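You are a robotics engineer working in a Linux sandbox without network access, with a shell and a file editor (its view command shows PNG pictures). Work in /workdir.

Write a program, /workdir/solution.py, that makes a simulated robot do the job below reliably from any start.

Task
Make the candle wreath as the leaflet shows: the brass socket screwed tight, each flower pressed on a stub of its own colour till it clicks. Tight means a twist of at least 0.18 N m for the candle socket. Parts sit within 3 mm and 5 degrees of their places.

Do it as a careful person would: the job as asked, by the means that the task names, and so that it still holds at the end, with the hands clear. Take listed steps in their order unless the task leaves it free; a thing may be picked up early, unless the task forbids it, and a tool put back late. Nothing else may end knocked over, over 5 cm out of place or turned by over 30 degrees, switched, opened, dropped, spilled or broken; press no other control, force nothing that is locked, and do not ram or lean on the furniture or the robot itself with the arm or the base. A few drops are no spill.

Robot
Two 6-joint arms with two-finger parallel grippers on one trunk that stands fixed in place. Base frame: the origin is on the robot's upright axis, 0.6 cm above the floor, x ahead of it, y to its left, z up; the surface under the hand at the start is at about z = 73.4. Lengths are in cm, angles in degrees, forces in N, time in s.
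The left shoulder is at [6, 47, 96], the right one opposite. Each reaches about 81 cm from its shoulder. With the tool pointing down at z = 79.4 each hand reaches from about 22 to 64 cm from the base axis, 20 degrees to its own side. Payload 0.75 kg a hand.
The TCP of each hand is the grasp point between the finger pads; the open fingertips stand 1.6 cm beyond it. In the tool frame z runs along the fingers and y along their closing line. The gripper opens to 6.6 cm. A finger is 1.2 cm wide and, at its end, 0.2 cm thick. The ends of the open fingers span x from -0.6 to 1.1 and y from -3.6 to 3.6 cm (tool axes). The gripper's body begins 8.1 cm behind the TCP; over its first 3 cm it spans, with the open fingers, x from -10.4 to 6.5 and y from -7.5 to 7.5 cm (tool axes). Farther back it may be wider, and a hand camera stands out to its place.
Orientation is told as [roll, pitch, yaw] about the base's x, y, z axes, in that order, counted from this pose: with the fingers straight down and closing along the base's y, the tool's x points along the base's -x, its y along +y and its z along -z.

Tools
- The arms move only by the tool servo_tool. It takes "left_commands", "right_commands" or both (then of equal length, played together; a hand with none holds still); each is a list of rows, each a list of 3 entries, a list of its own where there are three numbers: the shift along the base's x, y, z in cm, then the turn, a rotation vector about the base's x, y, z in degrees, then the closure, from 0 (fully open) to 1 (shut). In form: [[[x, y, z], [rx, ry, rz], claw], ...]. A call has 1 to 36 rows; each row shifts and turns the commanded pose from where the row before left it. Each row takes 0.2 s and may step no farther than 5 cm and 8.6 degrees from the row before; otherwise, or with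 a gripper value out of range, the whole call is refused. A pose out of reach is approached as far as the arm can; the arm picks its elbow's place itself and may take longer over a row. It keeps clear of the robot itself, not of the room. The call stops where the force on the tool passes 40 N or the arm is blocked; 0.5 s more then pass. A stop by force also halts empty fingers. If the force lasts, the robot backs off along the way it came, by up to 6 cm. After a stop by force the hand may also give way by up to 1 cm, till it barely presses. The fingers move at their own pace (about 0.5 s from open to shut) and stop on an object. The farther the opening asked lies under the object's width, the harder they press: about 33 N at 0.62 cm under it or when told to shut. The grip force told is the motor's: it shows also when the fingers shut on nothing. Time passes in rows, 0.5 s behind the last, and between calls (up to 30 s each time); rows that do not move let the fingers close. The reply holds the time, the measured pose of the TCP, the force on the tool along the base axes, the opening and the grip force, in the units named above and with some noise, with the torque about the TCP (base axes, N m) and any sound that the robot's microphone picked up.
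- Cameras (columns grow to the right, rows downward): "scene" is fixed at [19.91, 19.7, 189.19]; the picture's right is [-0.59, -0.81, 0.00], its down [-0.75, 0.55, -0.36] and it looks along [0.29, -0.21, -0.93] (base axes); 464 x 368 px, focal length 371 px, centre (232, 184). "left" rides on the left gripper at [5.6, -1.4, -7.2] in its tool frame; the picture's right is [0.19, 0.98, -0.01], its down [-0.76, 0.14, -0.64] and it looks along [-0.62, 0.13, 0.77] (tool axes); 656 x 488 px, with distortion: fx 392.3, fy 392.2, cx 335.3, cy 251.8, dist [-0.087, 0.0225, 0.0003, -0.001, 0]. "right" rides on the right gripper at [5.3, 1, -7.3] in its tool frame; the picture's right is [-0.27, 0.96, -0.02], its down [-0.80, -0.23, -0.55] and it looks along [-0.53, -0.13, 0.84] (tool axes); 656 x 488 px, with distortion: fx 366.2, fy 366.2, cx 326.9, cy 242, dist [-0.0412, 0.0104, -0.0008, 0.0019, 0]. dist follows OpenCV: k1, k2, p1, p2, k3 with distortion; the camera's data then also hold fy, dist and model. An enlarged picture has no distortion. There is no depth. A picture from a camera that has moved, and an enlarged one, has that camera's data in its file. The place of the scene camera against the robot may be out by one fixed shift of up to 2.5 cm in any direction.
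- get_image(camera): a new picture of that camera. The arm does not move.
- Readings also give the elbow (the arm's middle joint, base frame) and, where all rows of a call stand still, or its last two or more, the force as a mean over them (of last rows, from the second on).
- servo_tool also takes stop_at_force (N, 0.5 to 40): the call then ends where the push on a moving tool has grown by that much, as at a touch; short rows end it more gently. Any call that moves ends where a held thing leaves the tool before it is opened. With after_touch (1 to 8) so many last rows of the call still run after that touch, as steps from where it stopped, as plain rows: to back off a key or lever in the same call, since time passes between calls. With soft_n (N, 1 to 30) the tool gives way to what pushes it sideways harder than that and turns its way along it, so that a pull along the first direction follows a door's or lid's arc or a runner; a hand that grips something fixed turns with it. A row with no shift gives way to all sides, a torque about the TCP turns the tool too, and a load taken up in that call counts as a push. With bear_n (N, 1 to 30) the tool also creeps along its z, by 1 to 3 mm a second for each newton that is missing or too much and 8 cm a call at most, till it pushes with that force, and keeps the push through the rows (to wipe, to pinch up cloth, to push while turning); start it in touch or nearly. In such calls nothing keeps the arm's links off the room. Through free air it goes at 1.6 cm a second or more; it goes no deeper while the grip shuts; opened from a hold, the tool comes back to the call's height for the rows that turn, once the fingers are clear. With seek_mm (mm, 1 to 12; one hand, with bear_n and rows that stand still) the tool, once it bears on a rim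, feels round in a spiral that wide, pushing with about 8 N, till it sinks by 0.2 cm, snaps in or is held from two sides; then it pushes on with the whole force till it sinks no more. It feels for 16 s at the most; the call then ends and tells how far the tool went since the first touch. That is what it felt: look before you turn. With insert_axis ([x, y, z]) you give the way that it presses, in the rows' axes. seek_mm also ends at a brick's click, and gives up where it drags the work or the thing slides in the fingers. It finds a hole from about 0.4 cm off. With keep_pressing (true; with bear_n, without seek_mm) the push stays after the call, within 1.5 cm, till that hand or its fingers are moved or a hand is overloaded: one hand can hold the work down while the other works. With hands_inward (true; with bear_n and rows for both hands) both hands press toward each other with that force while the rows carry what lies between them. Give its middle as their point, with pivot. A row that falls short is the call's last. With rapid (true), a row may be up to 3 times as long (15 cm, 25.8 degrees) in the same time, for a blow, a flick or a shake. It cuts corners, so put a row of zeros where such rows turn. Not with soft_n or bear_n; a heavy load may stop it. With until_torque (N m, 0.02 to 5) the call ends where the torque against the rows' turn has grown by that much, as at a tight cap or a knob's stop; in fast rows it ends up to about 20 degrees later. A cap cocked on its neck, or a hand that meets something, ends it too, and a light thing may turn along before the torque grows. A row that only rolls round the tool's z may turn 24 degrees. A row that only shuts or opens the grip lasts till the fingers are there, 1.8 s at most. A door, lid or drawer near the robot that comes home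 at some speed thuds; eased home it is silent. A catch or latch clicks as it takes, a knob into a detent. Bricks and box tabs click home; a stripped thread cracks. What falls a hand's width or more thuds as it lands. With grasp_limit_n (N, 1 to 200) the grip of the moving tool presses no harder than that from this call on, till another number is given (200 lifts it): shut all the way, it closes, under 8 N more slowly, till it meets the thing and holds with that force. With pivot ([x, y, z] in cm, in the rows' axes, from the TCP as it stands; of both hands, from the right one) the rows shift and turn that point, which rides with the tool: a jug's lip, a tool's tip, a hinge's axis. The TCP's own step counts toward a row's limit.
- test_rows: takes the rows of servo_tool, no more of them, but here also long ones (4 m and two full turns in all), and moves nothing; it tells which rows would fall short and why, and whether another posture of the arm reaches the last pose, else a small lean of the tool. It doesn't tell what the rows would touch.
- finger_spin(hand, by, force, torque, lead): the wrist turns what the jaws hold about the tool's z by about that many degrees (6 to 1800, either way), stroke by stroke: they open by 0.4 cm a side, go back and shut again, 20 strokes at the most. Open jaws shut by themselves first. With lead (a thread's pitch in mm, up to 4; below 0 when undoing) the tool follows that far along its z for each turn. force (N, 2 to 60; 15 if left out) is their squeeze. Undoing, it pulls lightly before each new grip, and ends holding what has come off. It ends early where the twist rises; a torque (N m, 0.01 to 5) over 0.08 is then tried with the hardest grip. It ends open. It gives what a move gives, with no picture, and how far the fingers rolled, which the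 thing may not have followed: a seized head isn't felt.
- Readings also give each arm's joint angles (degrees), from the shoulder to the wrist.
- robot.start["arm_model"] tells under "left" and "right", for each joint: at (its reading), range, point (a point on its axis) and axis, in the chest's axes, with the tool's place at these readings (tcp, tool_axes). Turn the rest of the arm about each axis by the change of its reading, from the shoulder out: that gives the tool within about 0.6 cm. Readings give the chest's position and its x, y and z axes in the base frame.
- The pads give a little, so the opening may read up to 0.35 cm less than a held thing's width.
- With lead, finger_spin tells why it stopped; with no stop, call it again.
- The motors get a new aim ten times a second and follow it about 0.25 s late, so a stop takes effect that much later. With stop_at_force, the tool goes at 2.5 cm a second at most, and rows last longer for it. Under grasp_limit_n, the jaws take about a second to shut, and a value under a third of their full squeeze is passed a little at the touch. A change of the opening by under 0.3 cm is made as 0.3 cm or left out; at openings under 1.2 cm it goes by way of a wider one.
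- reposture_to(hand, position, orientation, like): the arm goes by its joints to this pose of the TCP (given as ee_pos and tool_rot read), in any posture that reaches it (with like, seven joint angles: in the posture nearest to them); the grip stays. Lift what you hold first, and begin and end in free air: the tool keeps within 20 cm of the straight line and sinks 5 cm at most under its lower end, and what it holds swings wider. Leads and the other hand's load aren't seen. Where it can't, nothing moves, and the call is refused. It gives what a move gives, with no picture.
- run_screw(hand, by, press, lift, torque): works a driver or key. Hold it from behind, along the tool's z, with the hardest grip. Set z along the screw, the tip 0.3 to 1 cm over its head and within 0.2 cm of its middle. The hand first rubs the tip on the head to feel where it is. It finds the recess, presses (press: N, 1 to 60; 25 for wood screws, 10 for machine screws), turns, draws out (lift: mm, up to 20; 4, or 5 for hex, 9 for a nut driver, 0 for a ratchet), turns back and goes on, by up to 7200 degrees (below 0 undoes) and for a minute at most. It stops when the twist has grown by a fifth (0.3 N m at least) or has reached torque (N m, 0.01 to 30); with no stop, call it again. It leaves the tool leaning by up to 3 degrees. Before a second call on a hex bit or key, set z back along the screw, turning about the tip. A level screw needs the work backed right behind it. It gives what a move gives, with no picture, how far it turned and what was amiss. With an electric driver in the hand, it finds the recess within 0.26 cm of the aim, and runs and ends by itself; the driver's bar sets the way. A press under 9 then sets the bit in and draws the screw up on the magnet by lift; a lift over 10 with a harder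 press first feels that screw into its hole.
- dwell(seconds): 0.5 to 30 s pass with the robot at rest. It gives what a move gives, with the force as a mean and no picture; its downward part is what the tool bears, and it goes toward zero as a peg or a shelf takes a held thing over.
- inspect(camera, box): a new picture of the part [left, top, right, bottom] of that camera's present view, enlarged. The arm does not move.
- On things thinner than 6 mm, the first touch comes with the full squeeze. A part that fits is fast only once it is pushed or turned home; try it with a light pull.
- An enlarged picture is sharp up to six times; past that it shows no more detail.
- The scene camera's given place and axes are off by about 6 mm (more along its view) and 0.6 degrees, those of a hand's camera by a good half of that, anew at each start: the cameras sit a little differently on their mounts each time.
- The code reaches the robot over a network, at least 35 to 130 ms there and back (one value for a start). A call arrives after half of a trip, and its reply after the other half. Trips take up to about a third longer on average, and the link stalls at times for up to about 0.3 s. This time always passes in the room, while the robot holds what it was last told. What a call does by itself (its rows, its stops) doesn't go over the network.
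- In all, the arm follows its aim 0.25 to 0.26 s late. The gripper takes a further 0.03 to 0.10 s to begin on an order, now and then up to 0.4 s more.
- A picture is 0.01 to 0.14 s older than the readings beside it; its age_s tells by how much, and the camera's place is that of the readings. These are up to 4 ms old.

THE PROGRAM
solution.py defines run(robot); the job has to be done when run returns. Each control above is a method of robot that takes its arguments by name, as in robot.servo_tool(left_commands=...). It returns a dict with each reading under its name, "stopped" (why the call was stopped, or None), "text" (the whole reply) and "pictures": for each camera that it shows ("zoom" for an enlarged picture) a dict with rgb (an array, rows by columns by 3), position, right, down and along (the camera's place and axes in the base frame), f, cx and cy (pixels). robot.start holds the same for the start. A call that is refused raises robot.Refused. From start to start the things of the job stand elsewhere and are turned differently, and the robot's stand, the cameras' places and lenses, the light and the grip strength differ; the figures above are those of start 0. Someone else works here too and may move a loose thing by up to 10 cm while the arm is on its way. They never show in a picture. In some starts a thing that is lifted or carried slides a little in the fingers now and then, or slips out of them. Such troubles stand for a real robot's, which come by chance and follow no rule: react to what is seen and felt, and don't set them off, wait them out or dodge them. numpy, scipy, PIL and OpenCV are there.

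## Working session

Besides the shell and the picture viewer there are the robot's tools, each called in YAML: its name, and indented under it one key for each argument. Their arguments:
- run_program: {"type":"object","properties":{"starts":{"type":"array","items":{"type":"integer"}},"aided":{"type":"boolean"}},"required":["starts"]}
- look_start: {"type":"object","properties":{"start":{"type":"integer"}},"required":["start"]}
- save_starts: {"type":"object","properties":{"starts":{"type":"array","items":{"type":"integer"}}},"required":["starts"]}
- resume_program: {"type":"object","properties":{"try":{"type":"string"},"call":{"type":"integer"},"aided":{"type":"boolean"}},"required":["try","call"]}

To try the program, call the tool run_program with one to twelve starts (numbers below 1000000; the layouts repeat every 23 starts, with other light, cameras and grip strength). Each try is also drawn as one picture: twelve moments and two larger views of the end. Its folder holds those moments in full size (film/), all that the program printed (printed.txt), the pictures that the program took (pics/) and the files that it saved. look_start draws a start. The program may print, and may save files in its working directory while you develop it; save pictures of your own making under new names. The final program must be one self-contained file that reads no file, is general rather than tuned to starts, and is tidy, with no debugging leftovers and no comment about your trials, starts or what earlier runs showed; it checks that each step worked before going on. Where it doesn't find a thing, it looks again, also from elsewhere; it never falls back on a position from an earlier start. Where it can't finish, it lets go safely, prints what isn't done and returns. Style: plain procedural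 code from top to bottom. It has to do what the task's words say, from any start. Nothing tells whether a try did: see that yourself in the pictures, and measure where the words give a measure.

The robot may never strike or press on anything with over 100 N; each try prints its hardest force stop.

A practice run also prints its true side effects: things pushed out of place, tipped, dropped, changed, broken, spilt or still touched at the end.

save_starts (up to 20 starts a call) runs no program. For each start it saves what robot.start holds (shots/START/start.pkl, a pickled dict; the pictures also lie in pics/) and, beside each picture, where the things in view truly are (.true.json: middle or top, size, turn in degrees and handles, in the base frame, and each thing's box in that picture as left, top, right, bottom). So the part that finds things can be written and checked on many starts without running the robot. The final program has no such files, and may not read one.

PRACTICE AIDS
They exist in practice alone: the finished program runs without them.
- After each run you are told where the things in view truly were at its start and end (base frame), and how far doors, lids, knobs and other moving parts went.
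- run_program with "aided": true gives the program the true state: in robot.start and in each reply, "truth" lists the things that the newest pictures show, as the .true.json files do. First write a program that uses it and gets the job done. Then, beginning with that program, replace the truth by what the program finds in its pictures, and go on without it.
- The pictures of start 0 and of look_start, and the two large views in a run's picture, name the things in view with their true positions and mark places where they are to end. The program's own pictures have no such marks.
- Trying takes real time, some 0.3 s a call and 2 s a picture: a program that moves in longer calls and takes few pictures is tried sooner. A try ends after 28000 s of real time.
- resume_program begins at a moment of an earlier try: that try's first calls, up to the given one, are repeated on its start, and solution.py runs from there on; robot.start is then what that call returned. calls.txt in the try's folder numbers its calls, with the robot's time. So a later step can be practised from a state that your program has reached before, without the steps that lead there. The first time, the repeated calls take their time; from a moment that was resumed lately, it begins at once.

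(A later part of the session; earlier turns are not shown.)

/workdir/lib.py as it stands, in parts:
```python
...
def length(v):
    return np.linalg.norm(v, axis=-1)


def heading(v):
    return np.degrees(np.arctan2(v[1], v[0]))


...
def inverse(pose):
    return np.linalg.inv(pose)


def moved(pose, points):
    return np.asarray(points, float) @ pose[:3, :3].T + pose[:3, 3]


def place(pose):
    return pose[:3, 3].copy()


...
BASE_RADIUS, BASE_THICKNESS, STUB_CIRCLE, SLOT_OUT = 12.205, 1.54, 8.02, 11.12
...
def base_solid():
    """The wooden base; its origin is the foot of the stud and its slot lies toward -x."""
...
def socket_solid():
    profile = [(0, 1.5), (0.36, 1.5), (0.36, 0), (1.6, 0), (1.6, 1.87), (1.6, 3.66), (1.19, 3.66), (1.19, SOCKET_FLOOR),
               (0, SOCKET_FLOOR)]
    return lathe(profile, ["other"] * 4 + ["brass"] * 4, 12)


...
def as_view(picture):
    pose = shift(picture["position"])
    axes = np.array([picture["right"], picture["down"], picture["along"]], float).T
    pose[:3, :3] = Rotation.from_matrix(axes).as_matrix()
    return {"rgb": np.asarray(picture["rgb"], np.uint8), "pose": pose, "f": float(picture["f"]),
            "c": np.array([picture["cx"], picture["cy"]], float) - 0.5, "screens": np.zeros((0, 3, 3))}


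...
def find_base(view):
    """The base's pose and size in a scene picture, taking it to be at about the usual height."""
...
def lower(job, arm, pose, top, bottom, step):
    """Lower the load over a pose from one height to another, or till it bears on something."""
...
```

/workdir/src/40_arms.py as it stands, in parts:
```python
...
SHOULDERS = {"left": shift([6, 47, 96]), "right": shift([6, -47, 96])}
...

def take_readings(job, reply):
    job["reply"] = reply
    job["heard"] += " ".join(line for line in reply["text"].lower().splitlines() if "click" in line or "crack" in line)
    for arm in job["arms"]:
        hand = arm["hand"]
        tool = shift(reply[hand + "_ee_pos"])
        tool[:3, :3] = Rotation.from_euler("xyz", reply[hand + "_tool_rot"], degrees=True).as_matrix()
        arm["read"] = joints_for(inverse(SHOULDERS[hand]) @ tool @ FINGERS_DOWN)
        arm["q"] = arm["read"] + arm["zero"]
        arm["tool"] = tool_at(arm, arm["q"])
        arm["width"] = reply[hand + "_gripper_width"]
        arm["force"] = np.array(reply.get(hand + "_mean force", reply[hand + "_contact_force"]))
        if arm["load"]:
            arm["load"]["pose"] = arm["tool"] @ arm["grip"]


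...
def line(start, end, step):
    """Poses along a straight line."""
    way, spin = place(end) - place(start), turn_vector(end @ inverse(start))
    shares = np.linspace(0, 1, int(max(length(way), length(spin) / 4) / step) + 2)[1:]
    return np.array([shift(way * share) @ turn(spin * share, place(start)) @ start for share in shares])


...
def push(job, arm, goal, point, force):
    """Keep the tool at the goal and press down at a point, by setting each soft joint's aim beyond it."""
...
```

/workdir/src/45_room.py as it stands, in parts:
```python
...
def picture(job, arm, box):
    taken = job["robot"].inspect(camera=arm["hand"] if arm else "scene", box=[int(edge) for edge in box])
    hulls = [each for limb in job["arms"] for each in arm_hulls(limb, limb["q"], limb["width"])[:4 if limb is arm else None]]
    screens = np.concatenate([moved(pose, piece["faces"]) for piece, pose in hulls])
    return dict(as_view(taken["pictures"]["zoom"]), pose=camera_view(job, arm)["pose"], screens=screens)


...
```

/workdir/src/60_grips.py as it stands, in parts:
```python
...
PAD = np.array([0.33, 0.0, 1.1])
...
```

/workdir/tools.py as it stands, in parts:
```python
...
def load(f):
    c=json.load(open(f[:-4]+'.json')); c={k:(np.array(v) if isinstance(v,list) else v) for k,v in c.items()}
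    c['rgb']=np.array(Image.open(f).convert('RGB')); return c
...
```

```bash
cd /workdir && cat src/60_grips.py src/65_watching.py src/70_handling.py
```

```text
# ---------------------------------------------------------------- planning grips
# A hold is where the fingers may close on a part: middle, closing line, width and how poor a hold it is.
# A grip is a tool pose in the part's frame. A part's "likes" are the turns that leave it looking the same.

PAD = np.array([0.33, 0.0, 1.1])
HOVER, LIFT, REGRIP_COST = 4.0, 3.0, 7.0


def grips_on(solid, holds, size):
    grips = []
    for middle, across, width, poor in holds:
        upright = shift(np.multiply(middle, size))
        upright[:3, :3] = np.transpose([np.cross(across, -Z), across, -Z])
        for lean in np.arange(0, 360, 7.5):
            tool = upright @ turn(Y * lean) @ shift(-PAD)
            skin = moved(inverse(tool), solid["skin"])
            skin[:, 1] = np.abs(skin[:, 1]) - width * size / 2
            if min((skin @ piece["planes"][:, :3].T + piece["planes"][:, 3]).max(1).min() for piece in FINGERS[1]) > -0.1:
                grips += [(upright @ turn(Y * lean) @ turn(Z * roll) @ shift(-PAD), width * size, poor) for roll in (0, 180)]
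    return dict(zip(("grips", "widths", "poor"), map(np.array, zip(*grips))))


def kit(size):
    """For each kind of part: its solid, its grips, its likes and the ways it can rest on a table."""
    spins = [turn(Z * angle) for angle in range(0, 360, 15)]
    over = turn(X * 180, Z * CHIMNEY_HEIGHT * size / 2)
    flower = [(Z * 2.3, Y, 3.85, 0), (Z * 0.7, Y, 1.8, 3)], spins, [-Z, X * 1.8 - Z, Z]
    kinds = {
        "ring": (ring_solid(), [(Z * 0.7, Y, 5.81, 0), (Z * 0.95, Y, 5.81, 0.5)], spins, [-Z, Z, X]),
        "socket": (socket_solid(), [(Z * 2.5, Y, 3.09, 0), (Z * 1.7, Y, 3.09, 0.5)], spins[::2], [-Z, X, Z]),
        "arc": (arc_solid(), [((toward(angle) - X) * STUB_CIRCLE + Z * 1.1, toward(angle), 3.62, (angle / 20) ** 2)
                              for angle in range(-32, 33, 8)], spins[:1], [-Z]),
        "pink flower": (flower_solid("pink"), *flower),
        "yellow flower": (flower_solid("yellow"), *flower),
        "bow": (bow_solid(), [(Z * 3.0, Y, 1.2, 0)] + [([0, y, 3.38], X, 6.0, 2) for y in (-0.25, 0.25)],
                spins[::12], [-Z, Y]),
        "candle": (candle_solid(), [(Z * z, Y, 2.21, abs(z - 4.2) / 3) for z in (3.2, 4.2, 5.2)], spins, [-Z, X]),
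        "chimney": (chimney_solid(), [(Z * z, Y, 5.0, abs(z - 6.5) / 3) for z in (5.2, 6.5, 8, 9.3)],
                    spins + [over @ spin for spin in spins], [-Z, X])}
    made = {}
    for kind, (solid, holds, likes, downs) in kinds.items():
        solid = scaled(solid, size)
        middle = solid["skin"].mean(0)
        rests = [turn_onto(down + 1e-9 * X, -Z) @ shift(-middle) for down in downs]
        rests = [shift(-Z * moved(rest, solid["faces"])[..., 2].min()) @ rest for rest in rests]
        made[kind] = dict(new_thing(kind, solid, None), likes=np.array(likes), rests=rests, middle=middle,
                          radius=length(solid["skin"] - middle).max(), **grips_on(solid, holds, size))
    return made


def middle_of(part, pose=None):
    return moved(part["pose"] if pose is None else pose, part["middle"])


def strain(q, tools):
    """How awkward these postures are: a straight elbow or wrist, a rolled forearm or a leaning hand."""
    lean = np.degrees(np.arccos(np.clip(-tools[..., 2, 2], -1, 1)))
    cost = ((np.maximum(50 - q[..., 2], 0) / 14) ** 2 + (np.maximum(40 - q[..., 4], 0) / 16) ** 2 + (q[..., 3] / 70) ** 2
            + (q[..., 5] / 130) ** 2 + (lean / 35) ** 2 + (tools[..., 2, 1] / 0.3) ** 2)
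    return np.where(in_range(q), cost, np.inf)


def options(arm, part, pose, lift, allowed):
    """The grips with which an arm reaches a part at this pose: their numbers, tool poses and costs."""
    tools = (pose @ part["likes"])[:, None] @ part["grips"]
    like, grip = np.nonzero((tools[..., 2, 2] < -0.3) & (np.abs(tools[..., 2, 1]) < 0.4) & allowed)
    tools = tools[like, grip]
    cost = np.max([strain(reach(arm, each), each) for each in (tools, shift(Z * lift) @ tools)], axis=0)
    good = np.isfinite(cost) & in_range(reach(arm, tools @ shift(-Z * HOVER)))
    return grip[good], tools[good], cost[good]


def room_for(job, arm, tool, width, lift, around, itself):
    """The widest opening with which the hand can come to this grip, leave it and lift it, or None."""
    way_in = reach(arm, np.array([tool @ shift(-Z * back) for back in (0, HOVER / 2, HOVER)]))
    way_up = reach(arm, np.array([shift(Z * up) @ tool for up in (lift / 2, lift)]))
    checks = [(q, around) for q in (*way_in, *way_up)] + [(q, itself) for q in way_in]
    if any(gap(job, arm_hulls(arm, q, 0)[4:], tree) < 0.9 for q, tree in checks):
        return None
    for opening in np.minimum(width + np.array([2.0, 1.3, 0.7]), OPENING):
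        if all(gap(job, arm_hulls(arm, q, opening)[:4], tree) > 0.12 for q, tree in checks):
            return opening
    return None


def cheapest_chain(job, part, stations, allowed):
    """The cheapest carries that take a part from the first station to the last, by way of any others.

    A station is a pose with the height from which it is entered and a cost. Only the allowed grips may
    bring the part to the last one.
    """
    count, last = len(part["grips"]), len(stations) - 1
    found = [(k * count, s, *options(arm, part, pose, lift, allowed if s == last else True))
             for k, arm in enumerate(job["arms"]) for s, (pose, lift, _) in enumerate(stations)]
    key = np.concatenate([first + grip for first, _, grip, _, _ in found])
    at = np.concatenate([np.full(len(grip), s) for _, s, grip, _, _ in found])
    tools = np.concatenate([each[3] for each in found])
    cost = np.concatenate([each[4] + stations[each[1]][2] for each in found]) + (part["poor"][key % count] + REGRIP_COST) / 2
    around, openings = obstacles(job, None, [part]), {}
    for _ in range(1500):
        left = np.where(np.arange(last + 1) == last, 0.0, np.inf)
        for _ in range(4):
            held = np.full(2 * count, np.inf)
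            np.minimum.at(held, key, cost + left[at])
            np.minimum.at(left, at, cost + held[key])
        if not np.isfinite(left[0]):
            break
        chain = []
        while not chain or at[chain[-1]] != last:
            chain.append(np.where(at == (at[chain[-1]] if chain else 0), cost + held[key], np.inf).argmin())
            chain.append(np.where(key == key[chain[-1]], cost + left[at], np.inf).argmin())
        for i in set(chain) - set(openings):
            pose, lift, _ = stations[at[i]]
            openings[i] = room_for(job, job["arms"][key[i] // count], tools[i], part["widths"][key[i] % count], lift,
                                   around, cKDTree(moved(pose, part["solid"]["skin"])))
            cost[i] += np.inf if openings[i] is None else 0
        if all(openings[i] for i in chain):
            return left[0], [{"arm": job["arms"][key[i] // count], "width": part["widths"][key[i] % count],
                              "take": tools[i], "wide": openings[i], "give": tools[j], "loose": openings[j],
                              "lift": stations[at[j]][1], "goal": stations[at[j]][0]} for i, j in zip(chain[::2], chain[1::2])]
    return np.inf, []


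def free_spots(job, part):
    """Free places on the table in front of the board: some that both arms reach, and one near each arm."""
    spots = grid(np.arange(26, 50), np.arange(-36, 37))
    spots[:, 2] = ground(job, spots).min()
    margin = -moved(inverse(job["board"]["pose"]), spots)[:, 0] - BOARD_HALF[0] * job["size"]
    room = np.minimum(obstacles(job, None, [part]).query(spots + Z)[0], margin + 2) - part["radius"]
    chosen = []
    for wish in ([31, 0], [31, 0], [31, 0], [33, 18], [33, -18]):
        cost = length(spots[:, :2] - wish) / 3 - np.minimum(room, 6)
        best = np.where(room > 2.5, cost, np.inf).argmin()
        chosen += [spots[best]] * int(room[best] > 2.5)
        room[length(spots - spots[best]) < 5] = 0
    return chosen


def plan(job, part, seat, lift, allowed=True):
    """The cost and the carries that bring a part to its seat, putting it down in between if need be."""
    ends = [(part["pose"], LIFT, 0), (seat, lift, 0)]
    cost, carries = cheapest_chain(job, part, ends, allowed)
    if cost < 2 * REGRIP_COST + 2:
        return cost, carries
    stops = [(standing(spot, yaw) @ rest, LIFT, 1.5 * (face > 0)) for spot in free_spots(job, part)
             for face, rest in enumerate(part["rests"])
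             for yaw in range(0, 360 if abs(rest[2, 2]) < 0.99 else 360 // len(part["likes"]), 15)]
    return cheapest_chain(job, part, ends[:1] + stops + ends[1:], allowed)


# ---------------------------------------------------------------- watching the work


def among(job, view, *things):
    """The view, with everything else that may hide these things."""
    others = [moved(each["pose"], each["solid"]["faces"]) for each in job["things"]
              if not any(each is thing for thing in things) and each["kind"] != "chimney"]
    return dict(view, screens=np.concatenate([view["screens"]] + others))


def refit(job, part, views, spread, frame=None, reach=0.5):
    """Refine a part's pose on these views and tell how much of its outline each of them shows."""
    pose, shares, _ = fit(part["solid"], part["pose"], [among(job, view, part) for view in views], spread, frame, reach)
    if len(part.get("likes", ())) > 12:
        pose = pose @ turn(-Z * turn_vector(inverse(part["pose"]) @ pose)[2])
    part["pose"] = pose
    return shares


def take_post(job, arm, points, spare=None):
    """Bring a hand's camera where it sees these points from the side and across the other hand's view."""
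    target, mate = points.mean(0), other(job, arm)
    postures, ways = viewpoints(arm, target, (19, 24, 30, 38))
    theirs = unit((target - place(mate["tool"] @ mate["eye"])) * [1, 1, 0])
    screens = np.concatenate([moved(pose, piece["faces"]) for piece, pose in arm_hulls(mate, mate["q"], mate["width"])])
    screens = among(job, {"screens": screens}, spare)["screens"]
    cost = (3 * (unit(ways * [1, 1, 0]) @ theirs) ** 2 + 6 * (ways[:, 2] + 0.45) ** 2 + np.linspace(0, 1.2, len(ways))
            + (postures[:, 3] / 150) ** 2 + (postures[:, 5] / 150) ** 2)
    tree, found = obstacles(job, arm), []
    for i in np.argsort(cost):
        if len(found) < 60 and clearance(job, arm, postures[i], tree) >= 2.9:
            found.append((cost[i] + 5 * hidden(place(tool_at(arm, postures[i]) @ arm["eye"]), points, screens).mean(), i))
    for _, i in sorted(found)[:3]:
        try:
            return travel(job, arm, postures[i])
        except Trouble:
            continue
    raise Trouble("the %s hand finds no place to look from" % arm["hand"])


def fitted_parts(job):
    return [thing for thing in job["things"] if "seat" in thing]


def put_base(job, pose):
    job["base"]["pose"] = pose
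    for part in fitted_parts(job):
        part["pose"] = pose @ part["seat"]


def watch(job, middle, radius=6.0):
    """Both hands look at a place on the base. The base is measured anew and each camera is placed against it."""
    base = job["base"]
    brass = [part for part in fitted_parts(job) if part["kind"] in ("ring", "socket")]
    solid = joined([base["solid"]] + [posed(part["solid"], part["seat"]) for part in brass])
    views = [look(job, arm, middle, radius) for arm in job["arms"]]
    clear = [among(job, view, base, *brass) for view in views]
    pose, shares, _ = fit(solid, base["pose"], clear, [0.4, 0.4, 0, 0, 0, 1.5], shift(middle), 0.6)
    if shares.max() < 0.45:
        raise Trouble("the base is not where it was")
    put_base(job, pose)
    seen = [fit(solid, pose, [view], [0.1] * 3 + [0.3] * 3, shift(middle), 0.2)[0] for view in clear]
    return [dict(view, pose=pose @ inverse(each) @ view["pose"]) for view, each in zip(views, seen)]


# ---------------------------------------------------------------- picking up, putting down and fitting in

SQUEEZE = {"chimney": 14, "arc": 20}


def measure_load(job, arm, views):
    """Measure how the load sits in the fingers. A flower is squashed along their closing line."""
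    part = arm["load"]
    if "flower" in part["kind"]:
        across = arm["grip"][1, :3]
        squash = np.eye(4)
        squash[:3, :3] -= np.outer(across, across) * np.clip((3.86 - arm["width"] / job["size"]) / 4.46, 0, 0.3)
        part["solid"] = posed(job["kit"][part["kind"]]["solid"], squash)
    for reach in (0.6, 0.2):
        shares = refit(job, part, views, [0.3, 0.1, 0.3, 3, 6, 3], arm["tool"] @ shift(PAD), reach)
    arm["grip"] = inverse(arm["tool"]) @ part["pose"]
    return shares


def look_at_load(job, arm):
    return measure_load(job, arm, [look(job, arm, middle_of(arm["load"]), arm["load"]["radius"] + 1)])


def let_go(job, arm, opening):
    part = arm["load"]
    work_jaws(job, arm, opening)
    arm["load"], part["solid"] = None, job["kit"][part["kind"]]["solid"]
    move(job, arm, arm["tool"] @ shift(-Z * HOVER))


def pick_up(job, part, carry):
    arm = carry["arm"]
    grip = inverse(part["pose"]) @ carry["take"]
    park(job, other(job, arm))
    set_jaws(arm, carry["wide"])
    travel(job, arm, reach(arm, carry["take"] @ shift(-Z * HOVER)))
    refit(job, part, [look(job, arm, middle_of(part), part["radius"] + 1.5)], [0.5, 0.5, 0.08, 0.3, 0.3, 3], reach=0.6)
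    for back in (1.5, 0.6, 0):
        move(job, arm, part["pose"] @ grip @ shift(-Z * back))
    work_jaws(job, arm, 0, SQUEEZE.get(part["kind"], 200))
    arm["load"], arm["grip"] = part, inverse(arm["tool"]) @ part["pose"]
    arm["grip"][1, 3] -= moved(arm["grip"] @ grip, PAD)[1]
    move(job, arm, shift(Z * LIFT) @ arm["tool"])
    look_at_load(job, arm)
    return carry["give"] @ inverse(grip)


def tool_for(arm, pose, height=0.0):
    """The tool pose that holds the load at a height over this pose."""
    return shift(Z * height) @ pose @ inverse(arm["grip"])


def height_over(part, pose):
    return part["pose"][2, 3] - pose[2, 3]


def lower(job, arm, pose, top, bottom, step):
    """Lower the load over a pose from one height to another, or till it bears on something."""
    free = arm["force"][2]
    for height in np.arange(top - step, bottom - 0.9, -step):
        move(job, arm, tool_for(arm, pose, height), learn=0)
        left = height_over(arm["load"], pose)
        if left < bottom or left - height > 0.8 or (left - height > 0.2 and arm["force"][2] - free > 3.5):
            return


def put_down(job, arm, pose, opening):
    travel(job, arm, reach(arm, tool_for(arm, pose, LIFT)))
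    look_at_load(job, arm)
    for height in (1.2, 0.6, 0.25):
        move(job, arm, tool_for(arm, pose, height))
    lower(job, arm, pose, 0.25, 0.0, 0.25)
    let_go(job, arm, opening)


def enter(job, arm, seat, entry):
    """Bring the load into its seat, which it first meets at the height entry; draw back and aim anew if it catches."""
    part = arm["load"]
    for attempt in range(8):
        move(job, arm, tool_for(arm, job["base"]["pose"] @ seat, entry + 1.1))
        if attempt == 0:
            take_post(job, other(job, arm), moved(part["pose"], part["solid"]["skin"][::20]), part)
        measure_load(job, arm, watch(job, place(part["pose"])))
        pose = job["base"]["pose"] @ seat
        for height in (0.7, 0.4, 0.2, 0.15, 0.1):
            move(job, arm, tool_for(arm, pose, entry + height))
            if height < 0.3 and length((place(part["pose"]) - place(pose))[:2]) < 0.07:
                break
        lower(job, arm, pose, entry + 0.15, entry - 0.45, 0.3)
        measure_load(job, arm, watch(job, place(part["pose"])))
        off = moved(inverse(job["base"]["pose"] @ seat), place(part["pose"]))
        if height_over(part, job["base"]["pose"] @ seat) < entry - 0.3 and length(off[:2]) < 0.25:
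            return
        move(job, arm, shift(Z * 1.8) @ arm["tool"], learn=0)
    raise Trouble("the %s does not go in" % part["kind"])
```

```bash
cd /workdir && cat exp/dev.py exp/trace.py exp/aid.py exp/e17.py build.py show.py; cat tools.py | head -80; cat tmp/t13.py
```

```text
import pickle,time,os
np.set_printoptions(precision=2,suppress=True,linewidth=200)
LOG=[]
class Counted:
    def __init__(s,r,n=0): s.r=r; s.n=n; s.start=r.start; s.Refused=r.Refused
    def __getattr__(s,k):
        def f(**a):
            s.n+=1; r=getattr(s.r,k)(**a)
            for l in r['text'].split('\n'):
                if k not in('inspect','get_image') and not l.startswith(('t:','left_','right_','chest','left joints','right joints','truth')): print('      #%d'%s.n,l[:300])
            return r
        return f
def checkpoint(job,name):
    pickle.dump((dict(job,robot=None),job['robot'].n),open(name+'.pkl','wb')); print('CHECKPOINT',name,job['robot'].n,'t',job['reply']['t'])
def restore(robot,path):
    job,n=pickle.load(open(path,'rb')); job['robot']=Counted(robot,n); take_readings(job,robot.start); return job
def note(label,view,*things):
    LOG.append((label,dict(view,rgb=cv2.imencode('.jpg',view['rgb'],[1,96])[1]),[(t['kind'],t['pose'].copy()) for t in things]))
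def dump(job): pickle.dump((job['size'],LOG),open('log.pkl','wb'))
def traced():
    G=globals(); _move,_refit,_push,_watch,_jaws=move,refit,push,watch,work_jaws
    def tmove(job,arm,goal,step=1.0,learn=0.7):
        z=arm['tool'][2,3]; r=_move(job,arm,goal,step,learn); print('      move%s z%.2f'%(' ' if learn else '*',goal[2,3]),moved(arm['tool'],PAD)-moved(goal,PAD),turn_vector(arm['tool']@inverse(goal)).round(1),arm['force'].round(1)); return r
    def trefit(job,part,views,spread,frame=None,reach=0.5,**k):
        P=part['pose']; sh=_refit(job,part,views,spread,frame,reach,**k); fr=shift(place(P)) if frame is None else frame
        print('    fit[%d]'%len(LOG),part['kind'],untwist(inverse(fr)@part['pose']@inverse(P)@fr),sh,'at',moved(inverse(job['base']['pose']),place(part['pose'])),'tilt %.1f'%angle_between(part['pose'][:3,2],Z),'w',[a['width'] for a in job['arms'] if a['load']])
        for v in views:
            if id(v['rgb'])==SEEN.get('ids',{}).get(id(v['rgb']),(0,))[0]: LOG[SEEN['ids'][id(v['rgb'])][1]][2][0]=(part['kind'],part['pose'].copy())
            else:
                SEEN['ids']=dict(list(SEEN.get('ids',{}).items())[-3:]); SEEN['ids'][id(v['rgb'])]=(id(v['rgb']),len(LOG),v['rgb']); note('#%d'%job['robot'].n,v,part,job['base'])
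        return sh
    def tpush(job,arm,goal,point,force):
        r=_push(job,arm,goal,point,force); print('      push',force,'z%.2f'%arm['tool'][2,3],place(arm['tool'])-place(goal),turn_vector(arm['tool']@inverse(goal)).round(1),arm['force'].round(1)); return r
    def twatch(job,*a,**k):
        B=job['base']['pose']; V=_watch(job,*a,**k); print('    base',untwist(inverse(B)@job['base']['pose'])[[0,1,5]],[moved(v['pose']@inverse(x['tool']@x['eye']),a[0])-a[0] for v,x in zip(V,job['arms'])]); return V
    G.update(move=tmove,refit=trefit,push=tpush,watch=twatch)
SEEN={}
traced()
NAMES={'leafy arc':'arc','brass drip ring':'ring','battery candle':'candle','clear chimney':'chimney','purple bow':'bow','pink silk flower':'pink flower','yellow silk flower':'yellow flower'}
def parts_from_truth(job,mosaic,truth):
    job['kit']=kit(job['size']); job['parts']=[]
    for t in truth:
        if t['name'] not in NAMES: continue
        p=dict(job['kit'][NAMES[t['name']]]); c=np.array(t['centre']); c[2]=max(ground(job,c),ground(job,c+patch(6,1)).max() if t['foot_top_z'][0]>job['board']['pose'][2,3]-.4 else 0)
        if t['foot_top_z'][0]<c[2]-.6 and t['tilt']<1: c[2]-=BOARD_THICKNESS*job['size']
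        v=close_up(mosaic,c[None],9,8); sh=patch(1.6,.2); best=(-1,None)
        for f,rest in enumerate(p['rests']):
            if (f>0)!=(t['tilt']>30): continue
            for yaw in range(0,360 if abs(rest[2,2])<.99 else 360//len(p['likes']),8):
                P=standing(c,yaw)@rest; sc=sweep(v,p['solid'],P,sh)
                if sc.max()>best[0]: best=(sc.max(),shift(sh[sc.argmax()])@P)
        p['pose'],share,_=fit(p['solid'],best[1],[mosaic],[.5,.5,0,0,0,5] if t['tilt']<1 or t['tilt']>30 else [.5,.5,.5,8,8,5])
        job['parts'].append(p); job['things'].append(p)
def do(job,parts,seat,lift,entry,forces,allowed=True):
    s=job['base']['pose']@seat; p=min(parts,key=lambda p:plan(job,p,s,lift,allowed)[0])
    for _ in range(3):
        ch=plan(job,p,s,lift,allowed)[1]; c=ch[0]; arm=c['arm']; print(p['kind'],arm['hand'],len(ch),angle_between(c['take'][:3,2],-Z)); goal=pick_up(job,p,c)
        if len(ch)>1: put_down(job,arm,goal,c['loose']); continue
        seat=inverse(job['base']['pose'])@goal; travel(job,arm,reach(arm,tool_for(arm,goal,lift))); enter(job,arm,seat,entry)
        goal=job['base']['pose']@seat; lower(job,arm,goal,height_over(p,goal),0,.4)
        for F in forces:
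            push(job,arm,tool_for(arm,goal,height_over(p,goal)),place(p['pose']),F)
            if F in (8,16): measure_load(job,arm,watch(job,place(p['pose'])))
        measure_load(job,arm,watch(job,place(p['pose'])))
        move(job,arm,tool_for(arm,goal,height_over(p,goal)),learn=0); let_go(job,arm,c['loose']); refit(job,p,watch(job,place(p['pose'])),[.3]*3+[3]*3)
        print('RESULT',untwist(inverse(job['base']['pose']@seat)@p['pose'])); p['seat']=inverse(job['base']['pose'])@p['pose']; return
def run(robot):
    job=pickle.load(open('/workdir/runs/015_start4/a.pkl','rb'))[0]; job['robot']=Counted(robot,58); job['heard']=''; take_readings(job,robot.start); k=job['size']
    job['kit']=kit(k)
    for p in job['parts']: p.update(job['kit'][p['kind']],pose=p['pose'])
    of=lambda kd:[p for p in job['parts'] if kd in p['kind'] and 'seat' not in p]
    try:
        lean=job['kit']['pink flower']['grips'][:,2,2]
        do(job,of('pink'),shift((toward(202.5)*STUB_CIRCLE+Z*STUB_SHOULDER)*k),3,(STUB_TOP-STUB_SHOULDER)*k,[4,8,12,16,20,25,30],lean>-.93)
        SQUEEZE['yellow flower']=12
        do(job,of('yellow'),shift((toward(337.5)*STUB_CIRCLE+Z*STUB_SHOULDER)*k),3,(STUB_TOP-STUB_SHOULDER)*k,[4,8,12,16,20,25,30],lean>-.87)
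    finally: dump(job)
import glob,sys
txt=''.join(open(f).read() for f in sorted(glob.glob('/workdir/src/*.py')))
open('/workdir/lib.py','w').write(txt)
if len(sys.argv)>1:
    open('/workdir/solution.py','w').write(txt.rstrip('\n')+'\n'+''.join('\n\n'+open(f).read() for f in sys.argv[1:] if f!='final'))
import sys; sys.path[:0]=['.','tmp']
from t13 import *
def logof(run):
    k,LOG=pickle.load(open(f'runs/{run}/log.pkl','rb'))
    for l in LOG: l[1]['rgb']=cv2.imdecode(l[1]['rgb'],1)
    return k,LOG
if __name__=='__main__':
    k,LOG=logof(sys.argv[1]); K=kit(k); K['base']={'solid':scaled(base_solid(),k)}
    idx=eval('np.r_[%s]'%sys.argv[2]) if len(sys.argv)>2 else range(len(LOG)); ims=[]
    cols=int(sys.argv[3]) if len(sys.argv)>3 else 5
    for i in idx:
        lab,v,th=LOG[i]; im=draw(L,v,[(K[a]['solid'],b,(0,255,255) if a!='base' else (255,0,0)) for a,b in th],flip=True)
        cv2.putText(im,'%d %s'%(i,lab),(20,30),0,1,(255,255,255),2); ims.append(im)
    sheet(ims,cols=cols,w=min(656,1650//cols),label=False)
import glob,sys,numpy as np
from PIL import Image,ImageDraw
def sheet(fs,out='tmp/a.png',cols=3,w=None,label=True):
    ims=[Image.open(f).convert('RGB') if isinstance(f,str) else Image.fromarray(f) for f in fs]
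    w=w or max(i.width for i in ims)
    ims=[i.resize((w,int(i.height*w/i.width)),Image.LANCZOS) if i.width!=w else i for i in ims]
    h=max(i.height for i in ims); cols=min(cols,len(ims))
    W=Image.new('RGB',(w*cols,h*((len(ims)+cols-1)//cols)))
    for k,i in enumerate(ims):
        if label: ImageDraw.Draw(i).text((2,2),fs[k].split('/')[-1] if isinstance(fs[k],str) else str(k),fill=(255,255,0))
        W.paste(i,(w*(k%cols),h*(k//cols)))
    W.save(out)
if __name__=='__main__':
    sheet(sys.argv[3:],cols=int(sys.argv[1]),w=int(sys.argv[2]))
import json,cv2
def load(f):
    c=json.load(open(f[:-4]+'.json')); c={k:(np.array(v) if isinstance(v,list) else v) for k,v in c.items()}
    c['rgb']=np.array(Image.open(f).convert('RGB')); return c
def proj0(c,P):
    P=np.asarray(P,float); d=P-c['position']; z=d@c['along']; x=d@c['right']/z; y=d@c['down']/z
    if 'dist' in c:
        k1,k2,p1,p2,k3=c['dist']; r=x*x+y*y; g=1+k1*r+k2*r*r+k3*r**3
        x,y=x*g+2*p1*x*y+p2*(r+2*x*x),y*g+p1*(r+2*y*y)+2*p2*x*y
    return np.stack([c['f']*x+c['cx'],c.get('fy',c['f'])*y+c['cy']],-1)
def ortho(c,o,u,v,ur,vr,s=30,grid=1,gamma=1):
    a=np.arange(ur[0],ur[1],1/s); b=np.arange(vr[0],vr[1],1/s)
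    P=np.array(o)+a[None,:,None]*np.array(u)+b[:,None,None]*np.array(v)
    m=(proj0(c,P)-.5).astype(np.float32); im=cv2.remap(c['rgb'],m[...,0],m[...,1],cv2.INTER_CUBIC)
    im=((im/255.)**gamma*255).astype(np.uint8)
    if grid:
        for i in np.arange(np.ceil(ur[0]),ur[1],grid):
            cv2.putText(im,'%g'%i,(int((i-ur[0])*s)-4,10),0,.35,(255,0,0))
            for j in np.arange(np.ceil(vr[0]),vr[1],grid): cv2.circle(im,(int(round((i-ur[0])*s)),int(round((j-vr[0])*s))),1,(255,0,0),-1)
        for j in np.arange(np.ceil(vr[0]),vr[1],grid): cv2.putText(im,'%g'%j,(0,int((j-vr[0])*s)+4),0,.35,(255,0,0))
    return im
def draw(L,view,items,margin=None,size=None,flip=False):
    """items: (solid,pose[,colour]); crop round them if margin"""
    v=view; im=v['rgb']; lo=np.zeros(2); k=1
    if margin is not None:
        P=np.concatenate([L.moved(i[1],i[0]['skin']) for i in items]); px=L.project(v,P); m=margin*v['f']/L.length(P.mean(0)-L.place(v['pose']))
        c=(px.min(0)+px.max(0))/2; r=(px.max(0)-px.min(0)).max()/2+m; r=min(r,600); lo=c-r; k=(size or 400)/(2*r)
        im=cv2.warpAffine(im,np.array([[k,0,-lo[0]*k],[0,k,-lo[1]*k]]),(size or 400,)*2,flags=cv2.INTER_CUBIC)
    im=im.copy()
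    for it in items:
        p,n,w=L.outline(it[0],it[1],v)
        for u in (L.project(v,p)-lo)*k: cv2.circle(im,(int(u[0]*16),int(u[1]*16)),14,it[2] if len(it)>2 else (0,255,255),-1,cv2.LINE_AA,4)
    return np.ascontiguousarray(im[::-1,::-1]) if flip else im
def outline_idx(L,solid,pose,view):
    eye = L.moved(L.inverse(pose), L.place(view["pose"]))
    look = L.unit(eye - solid["edge"])
    one, two = (look * solid["one"]).sum(1), (look * solid["two"]).sum(1)
    i = np.flatnonzero((one * two < 0) | (solid["sharp"] & (one > 0.08) & (two > 0.08)))
    i = i[L.in_picture(view, L.project(view, L.moved(pose, solid["edge"][i])))]
    i = i[~L.hidden(eye, solid["edge"][i] + 0.02 * L.unit(solid["one"][i] + solid["two"][i]), solid["faces"])]
    i = i[~L.hidden(L.place(view["pose"]), L.moved(pose, solid["edge"][i]), view["screens"])]
    return i
def shapefit(L,fn,G,free,obs,reach=.15,detail=60,its=3,prior=.3,spread=[2,2,2,5,5,5],quiet=False):
    """obs: list of [views, pose]; joint refinement of shape and poses"""
    G={k:v+(1e-3*np.sin(i*1.7+1) if k in free else 0) for i,(k,v) in enumerate(G.items())}; m=len(free)
    for it in range(its):
        S=fn(G); D=[]
        for k in free:
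            for e in (-1e-5,1e-5):
                S2=fn(dict(G,**{k:G[k]+e}))
                if len(S2['edge'])==len(S['edge']): break
            D.append((S2['edge']-S['edge'])/e)
        terms=[]
        for n,(views,pose) in enumerate(obs):
          for whole in views:
            v=L.close_up(whole,L.moved(pose,S['skin'][::5]),1,detail); i=outline_idx(L,S,pose,v); p,nr,w=L.outline(S,pose,v)
            if len(p)<5: continue
            px=L.project(v,p); fr=L.shift(L.place(pose)); loc=p-L.place(pose)
            sl=[((L.project(v,L.moved(pose,S['edge'][i]+1e-3*d[i]))-px)*nr).sum(1)*1e3 for d in D]+[((L.project(v,L.moved(fr@L.twist(s),loc))-px)*nr).sum(1)*1e3 for s in np.eye(6)*1e-3]
            wd=max(reach*v['per_cm'],2.5); terms.append((n,np.array(sl).T,*L.edges_near(v,px,nr,1.5*wd),w,wd))
        N=m+6*len(obs); ch=np.zeros(N); sp=np.r_[[prior]*m,np.tile(np.maximum(spread,1e-6),len(obs))]
        for blur in np.geomspace(.7,.3,6):
            H=np.diag(sp**-2.); b=np.zeros(N); sc=[]
            for n,sl,off,cl,w,wd in terms:
                ix=np.r_[:m,m+6*n:m+6*n+6]; miss=(off-(sl@ch[ix])[:,None])/wd; ma=cl*np.exp(-.5*(miss/blur)**2); ma*=(w/(ma.sum(1)+.15)/(blur*wd)**2*3)[:,None]
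                H[np.ix_(ix,ix)]+=sl.T@(sl*ma.sum(1)[:,None]); b[ix]+=sl.T@(ma*off).sum(1); sc.append(w@(np.sqrt(cl)*np.exp(-2*miss**2)).max(1)/w.sum())
import sys; sys.path[:0]=['.']
from tools import *; import lib as L; from lib import *
import pickle,time
np.set_printoptions(precision=3,suppress=True,linewidth=200)
class Rb: pass
def views(s):
    job=pickle.load(open(f'tmp/job{s}.pkl','rb')); rb=job['robot']=Rb(); V=[]
    for l in pickle.load(open(f'runs/010_start{s}/log.pkl','rb')):
        if 'pic' not in l: continue
        take_readings(job,l['r']); arm=job['arms'][l['h']=='right']; rb.inspect=lambda **k:{'pictures':{'zoom':l['pic']}}
        V.append(look(job,arm))
    return job,V
def c0(v): return dict(rgb=v['rgb'],position=v['pose'][:3,3],right=v['pose'][:3,0],down=v['pose'][:3,1],along=v['pose'][:3,2],f=v['f'],cx=v['c'][0]+.5,cy=v['c'][1]+.5)
if __name__=='__main__':
  ims=[]
  for s in (1,4):
    job,V=views(s); B=job['base']['pose']; k=job['size']
    m=as_view(pickle.load(open(f'runs/009_start{s}/mosaic.pkl','rb')))
    T=B
    for r in (2,1,.4): T,sh,_=fit(job['base']['solid'],T,[m],[2,2,2,.6,.6,.6],reach=r)
    m['pose']=B@inverse(T)@m['pose']; print(untwist(inverse(B)@T))
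    ims.append(ortho(c0(m),place(B)-Z*k*1.59,-B[:3,1]*k,-B[:3,0]*k,(-48,48),(-20,18),19,2))
  sheet(ims,cols=1)
```

```bash
cd /workdir && cut -c1-190 runs/017_start4/printed.txt | head -150
```

```text
pink flower right 1 22.499999999999638
    fit[0] pink flower [ 0.09  0.06  0.12 -0.18  0.04  0.  ] [0.55] at [-11.23 -21.25  -1.33] tilt 0.2 w []
      move  z80.45 [0.21 0.25 0.08] [ 0.2 -0.1  0.2] [ 1.1 -0.6  3.2]
      move  z79.61 [0.11 0.09 0.05] [0.  0.1 0.1] [-0.3 -0.2  2.9]
      move  z79.06 [0.14 0.07 0.13] [ 0.1 -0.2 -0.1] [0.4 0.7 2.9]
      move  z82.04 [-0.19 -0.06 -0.18] [-0.1  0.2 -0.2] [ 0.4  0.2 -4.2]
    fit[1] pink flower [-0.05 -0.01  0.11  1.01 -1.6   0.41] [0.52] at [-11.36 -21.32   1.36] tilt 1.9 w [2.66]
    fit[2] pink flower [-0.01 -0.    0.01 -0.43  0.06 -0.19] [0.53] at [-11.37 -21.31   1.35] tilt 1.5 w [2.66]
      move  z84.86 [ 0.13 -0.07  0.12] [ 0.1 -0.1 -0.1] [2.  1.7 2.1]
    base [-0.    0.04  0.11] [array([ 0.02,  0.  , -0.01]), array([-0.  , -0.07, -0.06])]
    fit[2] pink flower [ 0.1   0.03 -0.01 -0.47  0.62 -0.2 ] [0.54 0.48] at [-6.89 -3.12  4.53] tilt 0.7 w [2.66]
    fit[4] pink flower [-0.   -0.   -0.   -0.07 -0.04 -0.03] [0.53 0.47] at [-6.89 -3.11  4.53] tilt 0.7 w [2.66]
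      move  z84.42 [0.15 0.12 0.25] [ 0.1 -0.1  0.2] [ 7.5  7.7 -0.8]
      move  z84.12 [ 0.01  0.01 -0.  ] [-0.1 -0.1  0.2] [ 9.7 10.  -1.5]
      move  z83.92 [-0.12  0.   -0.07] [ 0.1  0.1 -0.3] [1.2 0.2 2.4]
      move  z83.87 [-0.12 -0.   -0.13] [-0.3  0.3 -0.1] [-9.2 -8.9  2.8]
      move  z83.82 [-0.01 -0.09 -0.15] [ 0.2 -0.1  0.3] [11.2 12.4 -1.9]
      move* z83.57 [ 0.09 -0.07  0.1 ] [ 0.2 -0.2  0. ] [-9.4 -8.6  1.9]
      move* z83.27 [ 0.02  0.07 -0.06] [ 0.  -0.1 -0.2] [-2.9 -2.   0.9]
    base [ 0.01 -0.    0.01] [array([ 0.03, -0.01, -0.02]), array([-0.  , -0.05, -0.1 ])]
    fit[4] pink flower [ 0.17 -0.01  0.09  0.51 -2.01  0.22] [0.56 0.39] at [-6.92 -2.92  2.75] tilt 2.1 w [3.5]
    fit[6] pink flower [-0.    0.   -0.   -0.01 -0.3  -0.01] [0.58 0.4 ] at [-6.93 -2.91  2.75] tilt 2.4 w [3.5]
      move* z82.77 [ 0.01 -0.06 -0.04] [-0.  -0.2 -0.4] [ -7.8 -10.1   2.9]
      move* z82.37 [ 0.06 -0.    0.33] [-0.1 -0.1 -0.2] [-8.9 -9.9  4.7]
      #83 heard: snap
      push 4 z82.62 [ 0.03 -0.02 -0.09] [-0.1 -0.1 -0.3] [2.  3.  8.2]
      push 8 z82.61 [ 0.03 -0.03 -0.01] [-0.1 -0.  -0.1] [-2.3 -2.6 12.4]
    base [ 0.01 -0.01  0.01] [array([ 0.05, -0.02, -0.01]), array([-0.  , -0.06, -0.08])]
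    fit[6] pink flower [ 0.01 -0.02 -0.01  0.62  0.86  0.31] [0.59 0.4 ] at [-6.93 -2.95  2.2 ] tilt 1.2 w [3.57]
    fit[8] pink flower [ 0.   -0.    0.   -0.02  0.01 -0.01] [0.59 0.41] at [-6.93 -2.95  2.2 ] tilt 1.2 w [3.57]
      push 12 z82.60 [ 0.05 -0.03 -0.03] [-0.3 -0.6 -0.2] [ 2.7  3.3 17.8]
      push 16 z82.59 [ 0.06 -0.03 -0.02] [-0.2 -0.5 -0.2] [ 5.1  6.1 22.4]
    base [0.   0.01 0.05] [array([ 0.03, -0.01,  0.01]), array([-0.01, -0.07, -0.07])]
    fit[8] pink flower [ 0.01  0.01 -0.03  0.08  0.69  0.05] [0.57 0.4 ] at [-6.93 -2.95  2.2 ] tilt 1.1 w [3.57]
    fit[10] pink flower [ 0.   -0.    0.    0.01  0.01  0.  ] [0.58 0.39] at [-6.93 -2.95  2.2 ] tilt 1.1 w [3.57]
      push 20 z82.58 [ 0.05 -0.04 -0.03] [-0.7 -0.6 -0.1] [ 0.9  1.4 27.4]
      push 25 z82.49 [ 0.05 -0.04 -0.1 ] [-0.4 -0.3 -0.4] [ 0.9  1.1 30.9]
      push 30 z82.24 [ 0.04 -0.03 -0.26] [-0.2 -0.3 -0.1] [ 2.8  2.9 33.9]
    base [-0.    0.    0.04] [array([ 0.03, -0.  ,  0.02]), array([-0.01, -0.07, -0.04])]
    fit[10] pink flower [ 0.14 -0.   -0.33  0.31  0.71  0.16] [0.58 0.42] at [-6.93 -2.95  2.2 ] tilt 1.1 w [3.57]
    fit[12] pink flower [ 0.   -0.    0.    0.02  0.01  0.01] [0.58 0.42] at [-6.93 -2.95  2.2 ] tilt 1.2 w [3.57]
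      move* z82.26 [ 0.03 -0.07  0.03] [-0.4 -0.4 -0.5] [ 3.9  3.9 -1. ]
      move  z85.90 [-0.04 -0.03 -0.2 ] [-0.2 -0.1 -0.6] [-5.6 -6.4  0.7]
    base [-0.02 -0.02 -0.15] [array([ 0.03, -0.01, -0.01]), array([-0.02, -0.03, -0.11])]
    fit[12] pink flower [ 0.07  0.01  0.04 -0.53 -0.77  0.  ] [0.64 0.49] at [-6.94 -2.95  2.21] tilt 0.8 w []
RESULT [-0.05 -0.05 -0.   -0.56  0.52 -0.5 ]
yellow flower right 1 30.00000000000083
    fit[14] yellow flower [-0.04 -0.    0.08  0.08 -0.25 -0.  ] [0.51] at [-17.06   5.82  -2.36] tilt 0.3 w []
      move  z79.55 [-0.1  -0.1  -0.15] [-0.5  0.2 -0.1] [-2.6 -6.   2.1]
      move  z78.78 [ 0.08 -0.19  0.07] [ 0.1  0.3 -0.1] [-3.1 -5.8  2.5]
      move  z78.26 [ 0.11 -0.02  0.04] [-0.1 -0.3 -0.2] [-2.9 -5.2  2.2]
      move  z81.30 [0.02 0.18 0.02] [0.2 0.  0.2] [ 0.2 -0.1 -4.8]
    fit[15] yellow flower [-0.08 -0.    0.03 -0.15  0.1   0.09] [0.53] at [-16.98   6.13   0.67] tilt 0.4 w [2.96]
    fit[16] yellow flower [ 0.    0.    0.02  0.16 -1.48 -0.1 ] [0.53] at [-16.92   6.14   0.65] tilt 1.6 w [2.96]
      move  z85.05 [ 0.06 -0.04 -0.03] [-0.2 -0.3  0.2] [-2.3 -0.8  0.7]
    base [-0.07  0.04 -0.39] [array([-0.02,  0.06,  0.04]), array([-0.01,  0.03, -0.1 ])]
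    fit[16] yellow flower [ 0.06  0.04  0.05 -0.17  1.61  0.1 ] [0.55 0.54] at [ 7.06 -2.94  4.27] tilt 1.5 w [3.65]
    fit[18] yellow flower [ 0.02  0.   -0.01  0.17 -1.16 -0.1 ] [0.51 0.5 ] at [ 7.08 -2.93  4.27] tilt 0.5 w [3.65]
      move  z84.72 [-0.04  0.06  0.04] [-0.   0.1 -0. ] [10.5  6.3 -2.1]
      move  z84.42 [-0.04  0.03 -0.01] [ 0.2 -0.1  0.1] [-2.5 -0.5  1.9]
      move  z84.22 [-0.17 -0.08 -0.18] [-0.2  0.5  0. ] [-9.3 -5.8  1.3]
      move  z84.17 [ 0.06 -0.03  0.01] [ 0.2 -0.1 -0.3] [-6.2 -3.3  0.8]
      move  z84.12 [ 0.03 -0.05 -0.03] [-0.1  0.  -0. ] [-8.6 -5.3  0.8]
      move* z83.87 [0.13 0.02 0.17] [ 0.2 -0.4 -0. ] [1.6 0.3 2.8]
      move* z83.57 [ 0.08 -0.03  0.29] [-0.  -0.2 -0.1] [-3.4 -2.6  4.1]
      move* z83.27 [0.09 0.01 0.19] [-0.1 -0.1 -0.1] [1.4 0.  1.9]
    base [ 0.03 -0.05  0.28] [array([-0.02,  0.07,  0.01]), array([ 0.01,  0.02, -0.07])]
    fit[18] yellow flower [-0.05 -0.03  0.04  0.01  3.4   0.01] [0.59 0.56] at [ 7.   -2.93  2.72] tilt 3.3 w [3.65]
    fit[20] yellow flower [-0.   -0.    0.   -0.   -0.01  0.  ] [0.58 0.56] at [ 7.   -2.93  2.72] tilt 3.3 w [3.65]
      move* z83.05 [-0.02  0.02 -0.  ] [-0.1 -0.   0.4] [10.5  6.6 -3.8]
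      move* z82.65 [ 0.04 -0.    0.37] [-0.2 -0.2  0.3] [-3.1 -2.2  4.6]
      move* z82.25 [0.14 0.07 0.77] [ 0.  -0.5  0.3] [-4.3 -3.1  9.5]
      push 4 z82.97 [ 0.07  0.01 -0.05] [-0.1 -0.2 -0.2] [-0.6 -0.2  8. ]
      #129 heard: snap
      push 8 z82.91 [ 0.05 -0.01 -0.06] [ 0.  -0.2 -0.2] [ 0.8  0.1 10.6]
    base [0.03 0.   0.12] [array([-0.02,  0.07,  0.03]), array([ 0.02,  0.04, -0.06])]
    fit[20] yellow flower [-0.03  0.02 -0.02  0.28  0.82 -0.18] [0.56 0.54] at [ 7.   -2.92  2.22] tilt 0.8 w [3.65]
    fit[22] yellow flower [-0.    0.   -0.    0.08 -0.01 -0.05] [0.57 0.54] at [ 7.   -2.92  2.22] tilt 0.8 w [3.65]
      push 12 z82.72 [ 0.06  0.05 -0.19] [-0.2 -0.  -0.2] [ 4.6  3.1 15.7]
      push 16 z81.95 [-0.14 -0.07 -0.77] [-0.4  0.5 -0.2] [ 5.7  3.5 15.8]
    base [-0.01 -0.01 -0.02] [array([-0.02,  0.09,  0.03]), array([-0.01,  0.01, -0.23])]
    fit[22] yellow flower [-0.02  0.18 -0.57 -3.56  3.3   2.42] [0.26 0.24] at [ 6.26 -2.91  1.76] tilt 5.8 w [3.72]
    fit[24] yellow flower [ 0.03  0.01 -0.   -4.08  5.17  2.66] [0.25 0.27] at [ 6.02 -2.87  1.84] tilt 12.9 w [3.72]
      #136 stopped in row 1 (right hand): the held thing left the tool; the commanded pose is now the measured one
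      push 20 z79.22 [-1.53 -0.84 -2.8 ] [ 1.3 15.4  0.1] [-2.1 -1.7 -0.2]
      push 25 z79.09 [-0.41 -0.54 -0.24] [-0.7  0.9 -0.8] [-13.4  -7.5  31.6]
      #139 stops so far: 1, the hardest at 48 N
      #139 stopped in row 4 (right hand): the force on the tool passed its limit at 48 N (the readings are from after the stop); the commanded pose is now the measured one
      push 30 z79.19 [-0.36 -0.49  0.11] [-0.3  0.6 -0.8] [-12.8  -7.2  37.2]
    base [0.91 0.13 2.59] [array([0.  , 0.03, 0.01]), array([ 0.11, -0.01, -0.11])]
    fit[24] yellow flower [-0.28 -0.13 -0.3  -1.2   3.23  0.44] [0.16 0.18] at [ 5.44 -3.88 -0.54] tilt 4.1 w [0.0]
    fit[26] yellow flower [-0.07 -0.05  0.06  0.67 -0.39 -0.58] [0.16 0.21] at [ 5.56 -3.9  -0.53] tilt 3.5 w [0.0]
      #142 stops so far: 1, the hardest at 48 N
      move* z79.19 [0.29 0.05 0.57] [ 0.4 -0.2 -0.1] [-1.  -1.2  1.2]
      #143 stops so far: 1, the hardest at 48 N
      #144 stops so far: 1, the hardest at 48 N
      move  z82.58 [0.44 0.43 1.22] [ 0.8 -1.1  0.3] [ 6.2  4.2 -6.6]
    base [0.49 0.23 2.82] [array([-0.01,  0.02, -0.  ]), array([ 0.06,  0.03, -0.05])]
    fit[26] yellow flower [0.23 0.29 0.5  1.52 0.44 0.01] [0.18 0.13] at [ 5.76 -3.33  0.59] tilt 1.9 w []
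RESULT [-1.29  0.24 -1.62  1.62 -0.92 -5.26]
```

View /workdir/start0/pics/000_scene.png

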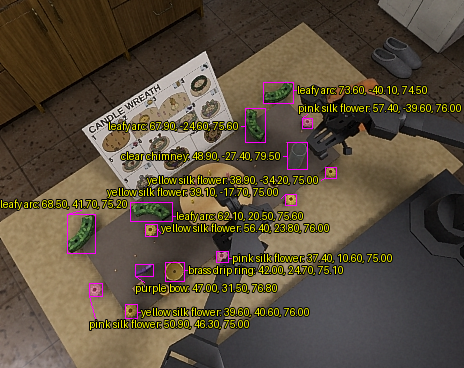

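```bash
cd /workdir
python3 - <<'E'
import re
p='src/40_arms.py'; s=open(p).read()
s=s.replace('''def take_readings(job, reply):
    job["reply"] = reply
    job["heard"] += " ".join(line for line in reply["text"].lower().splitlines() if "click" in line or "crack" in line)
''','''def listen(job, reply):
    job["heard"] += " ".join(line for line in reply["text"].splitlines() if line.startswith("heard"))


def take_readings(job, reply):
    job["reply"] = reply
    listen(job, reply)
''')
s=s.replace('''        if arm["load"]:
            arm["load"]["pose"]''','''        arm["twist"] = reply[hand + "_moment"][2]
        if arm["load"]:
            arm["load"]["pose"]''')
open(p,'w').write(s)
p='src/45_room.py'; s=open(p).read()
s=s.replace('''    hulls = [each for limb in job["arms"]''','''    listen(job, taken)
    hulls = [each for limb in job["arms"]''')
open(p,'w').write(s)
p='src/60_grips.py'; s=open(p).read()
s=s.replace('''        "socket": (socket_solid(), [(Z * 2.5, Y, 3.09, 0), (Z * 1.7, Y, 3.09, 0.5)], spins[::2], [-Z, X, Z]),
''','''        "socket": (socket_solid(), [(X * PAD[0] / size + Z * 2.3, Y, 3.09, 0.5), (Z * 2.5, Y, 3.09, 0), (Z * 1.7, Y, 3.09, 0.5)],
                   spins[::2], [-Z, X, Z]),
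        "base": (base_solid(), [(Z * 0.9 - X * SLOT_OUT, Y, 3.17, 0)], spins[:1], [-Z]),
''')
open(p,'w').write(s)
E
python3 build.py; cat > tmp/t20.py <<'E'
import sys; sys.path[:0]=['.','tmp']
from t13 import *
for s in range(12):
    m=as_view(pickle.load(open(f'runs/009_start{s}/mosaic.pkl','rb')))
    P,k=find_base(m); print(s,place(P)[:2].round(1),'yaw %.1f size %.3f'%(heading(P[:3,0]),k),[round(length((place(P)-place(S))[:2]),1) for S in SHOULDERS.values()])
job=pickle.load(open('runs/015_start4/a.pkl','rb'))[0]
print(job['base']['pose'],job['size'])
for p in job['parts']: print(p['kind'],place(p['pose']),moved(inverse(job['base']['pose']),place(p['pose'])))
E
python3 tmp/t20.py
```

```text
0 [55.1  0.5] yaw 2.9 size 0.964 [np.float64(67.6), np.float64(68.3)]
1 [61.7  7.9] yaw -5.5 size 0.994 [np.float64(68.0), np.float64(78.2)]
2 [ 52.9 -10.7] yaw -5.2 size 0.988 [np.float64(74.4), np.float64(59.3)]
3 [56.8  3.2] yaw -2.0 size 1.000 [np.float64(67.0), np.float64(71.4)]
4 [ 52.9 -11.4] yaw -1.1 size 0.959 [np.float64(74.9), np.float64(58.9)]
5 [55.2  6.2] yaw -0.3 size 0.947 [np.float64(63.9), np.float64(72.4)]
6 [53.8 -1.4] yaw 0.9 size 0.971 [np.float64(68.0), np.float64(66.0)]
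7 [52.7 -9.1] yaw 6.0 size 0.925 [np.float64(72.9), np.float64(60.2)]
8 [55.5  4.9] yaw -0.0 size 0.998 [np.float64(65.0), np.float64(71.7)]
9 [ 53.3 -10. ] yaw -2.1 size 0.979 [np.float64(74.0), np.float64(60.0)]
10 [55.9  9.3] yaw 2.2 size 0.980 [np.float64(62.6), np.float64(75.2)]
11 [60.4  6.3] yaw 5.9 size 0.944 [np.float64(68.0), np.float64(76.2)]
[[  1.      0.02    0.     53.407]
 [ -0.02    1.     -0.    -11.116]
 [ -0.      0.      1.     77.33 ]
 [  0.      0.      0.      1.   ]] 0.943960330100647
arc [48.064 33.058 74.894] [-6.221 44.059 -2.435]
arc [62.77   7.801 75.876] [ 8.985 19.1   -1.454]
arc [ 61.718 -30.332  75.876] [  8.693 -19.047  -1.454]
arc [ 66.242 -44.98   75.876] [ 13.507 -33.602  -1.454]
ring [45.954 14.392 75.876] [-7.959 25.355 -1.454]
candle [ 36.22  -42.253  74.894] [-16.563 -31.473  -2.435]
chimney [ 45.028 -44.793  75.876] [ -7.706 -33.837  -1.454]
bow [61.237 34.027 74.894] [ 6.93  45.29  -2.435]
pink flower [ 41.669 -32.194  75.876] [-11.315 -21.307  -1.454]
yellow flower [36.496 -4.955 74.894] [-17.03    5.823  -2.435]
pink flower [38.889 25.613 74.894] [-15.247  36.433  -2.435]
yellow flower [ 50.689 -32.453  75.876] [ -2.292 -21.387  -1.454]
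pink flower [71.664 29.898 74.894] [17.437 41.37  -2.435]
yellow flower [ 49.057 -55.811  74.894] [ -3.458 -44.773  -2.435]
pink flower [69.919 18.706 74.894] [15.916 30.146 -2.435]
yellow flower [49.668  8.411 75.876] [-4.126 19.449 -1.454]
socket [57.482 15.272 75.876] [ 3.549 26.464 -1.454]
```

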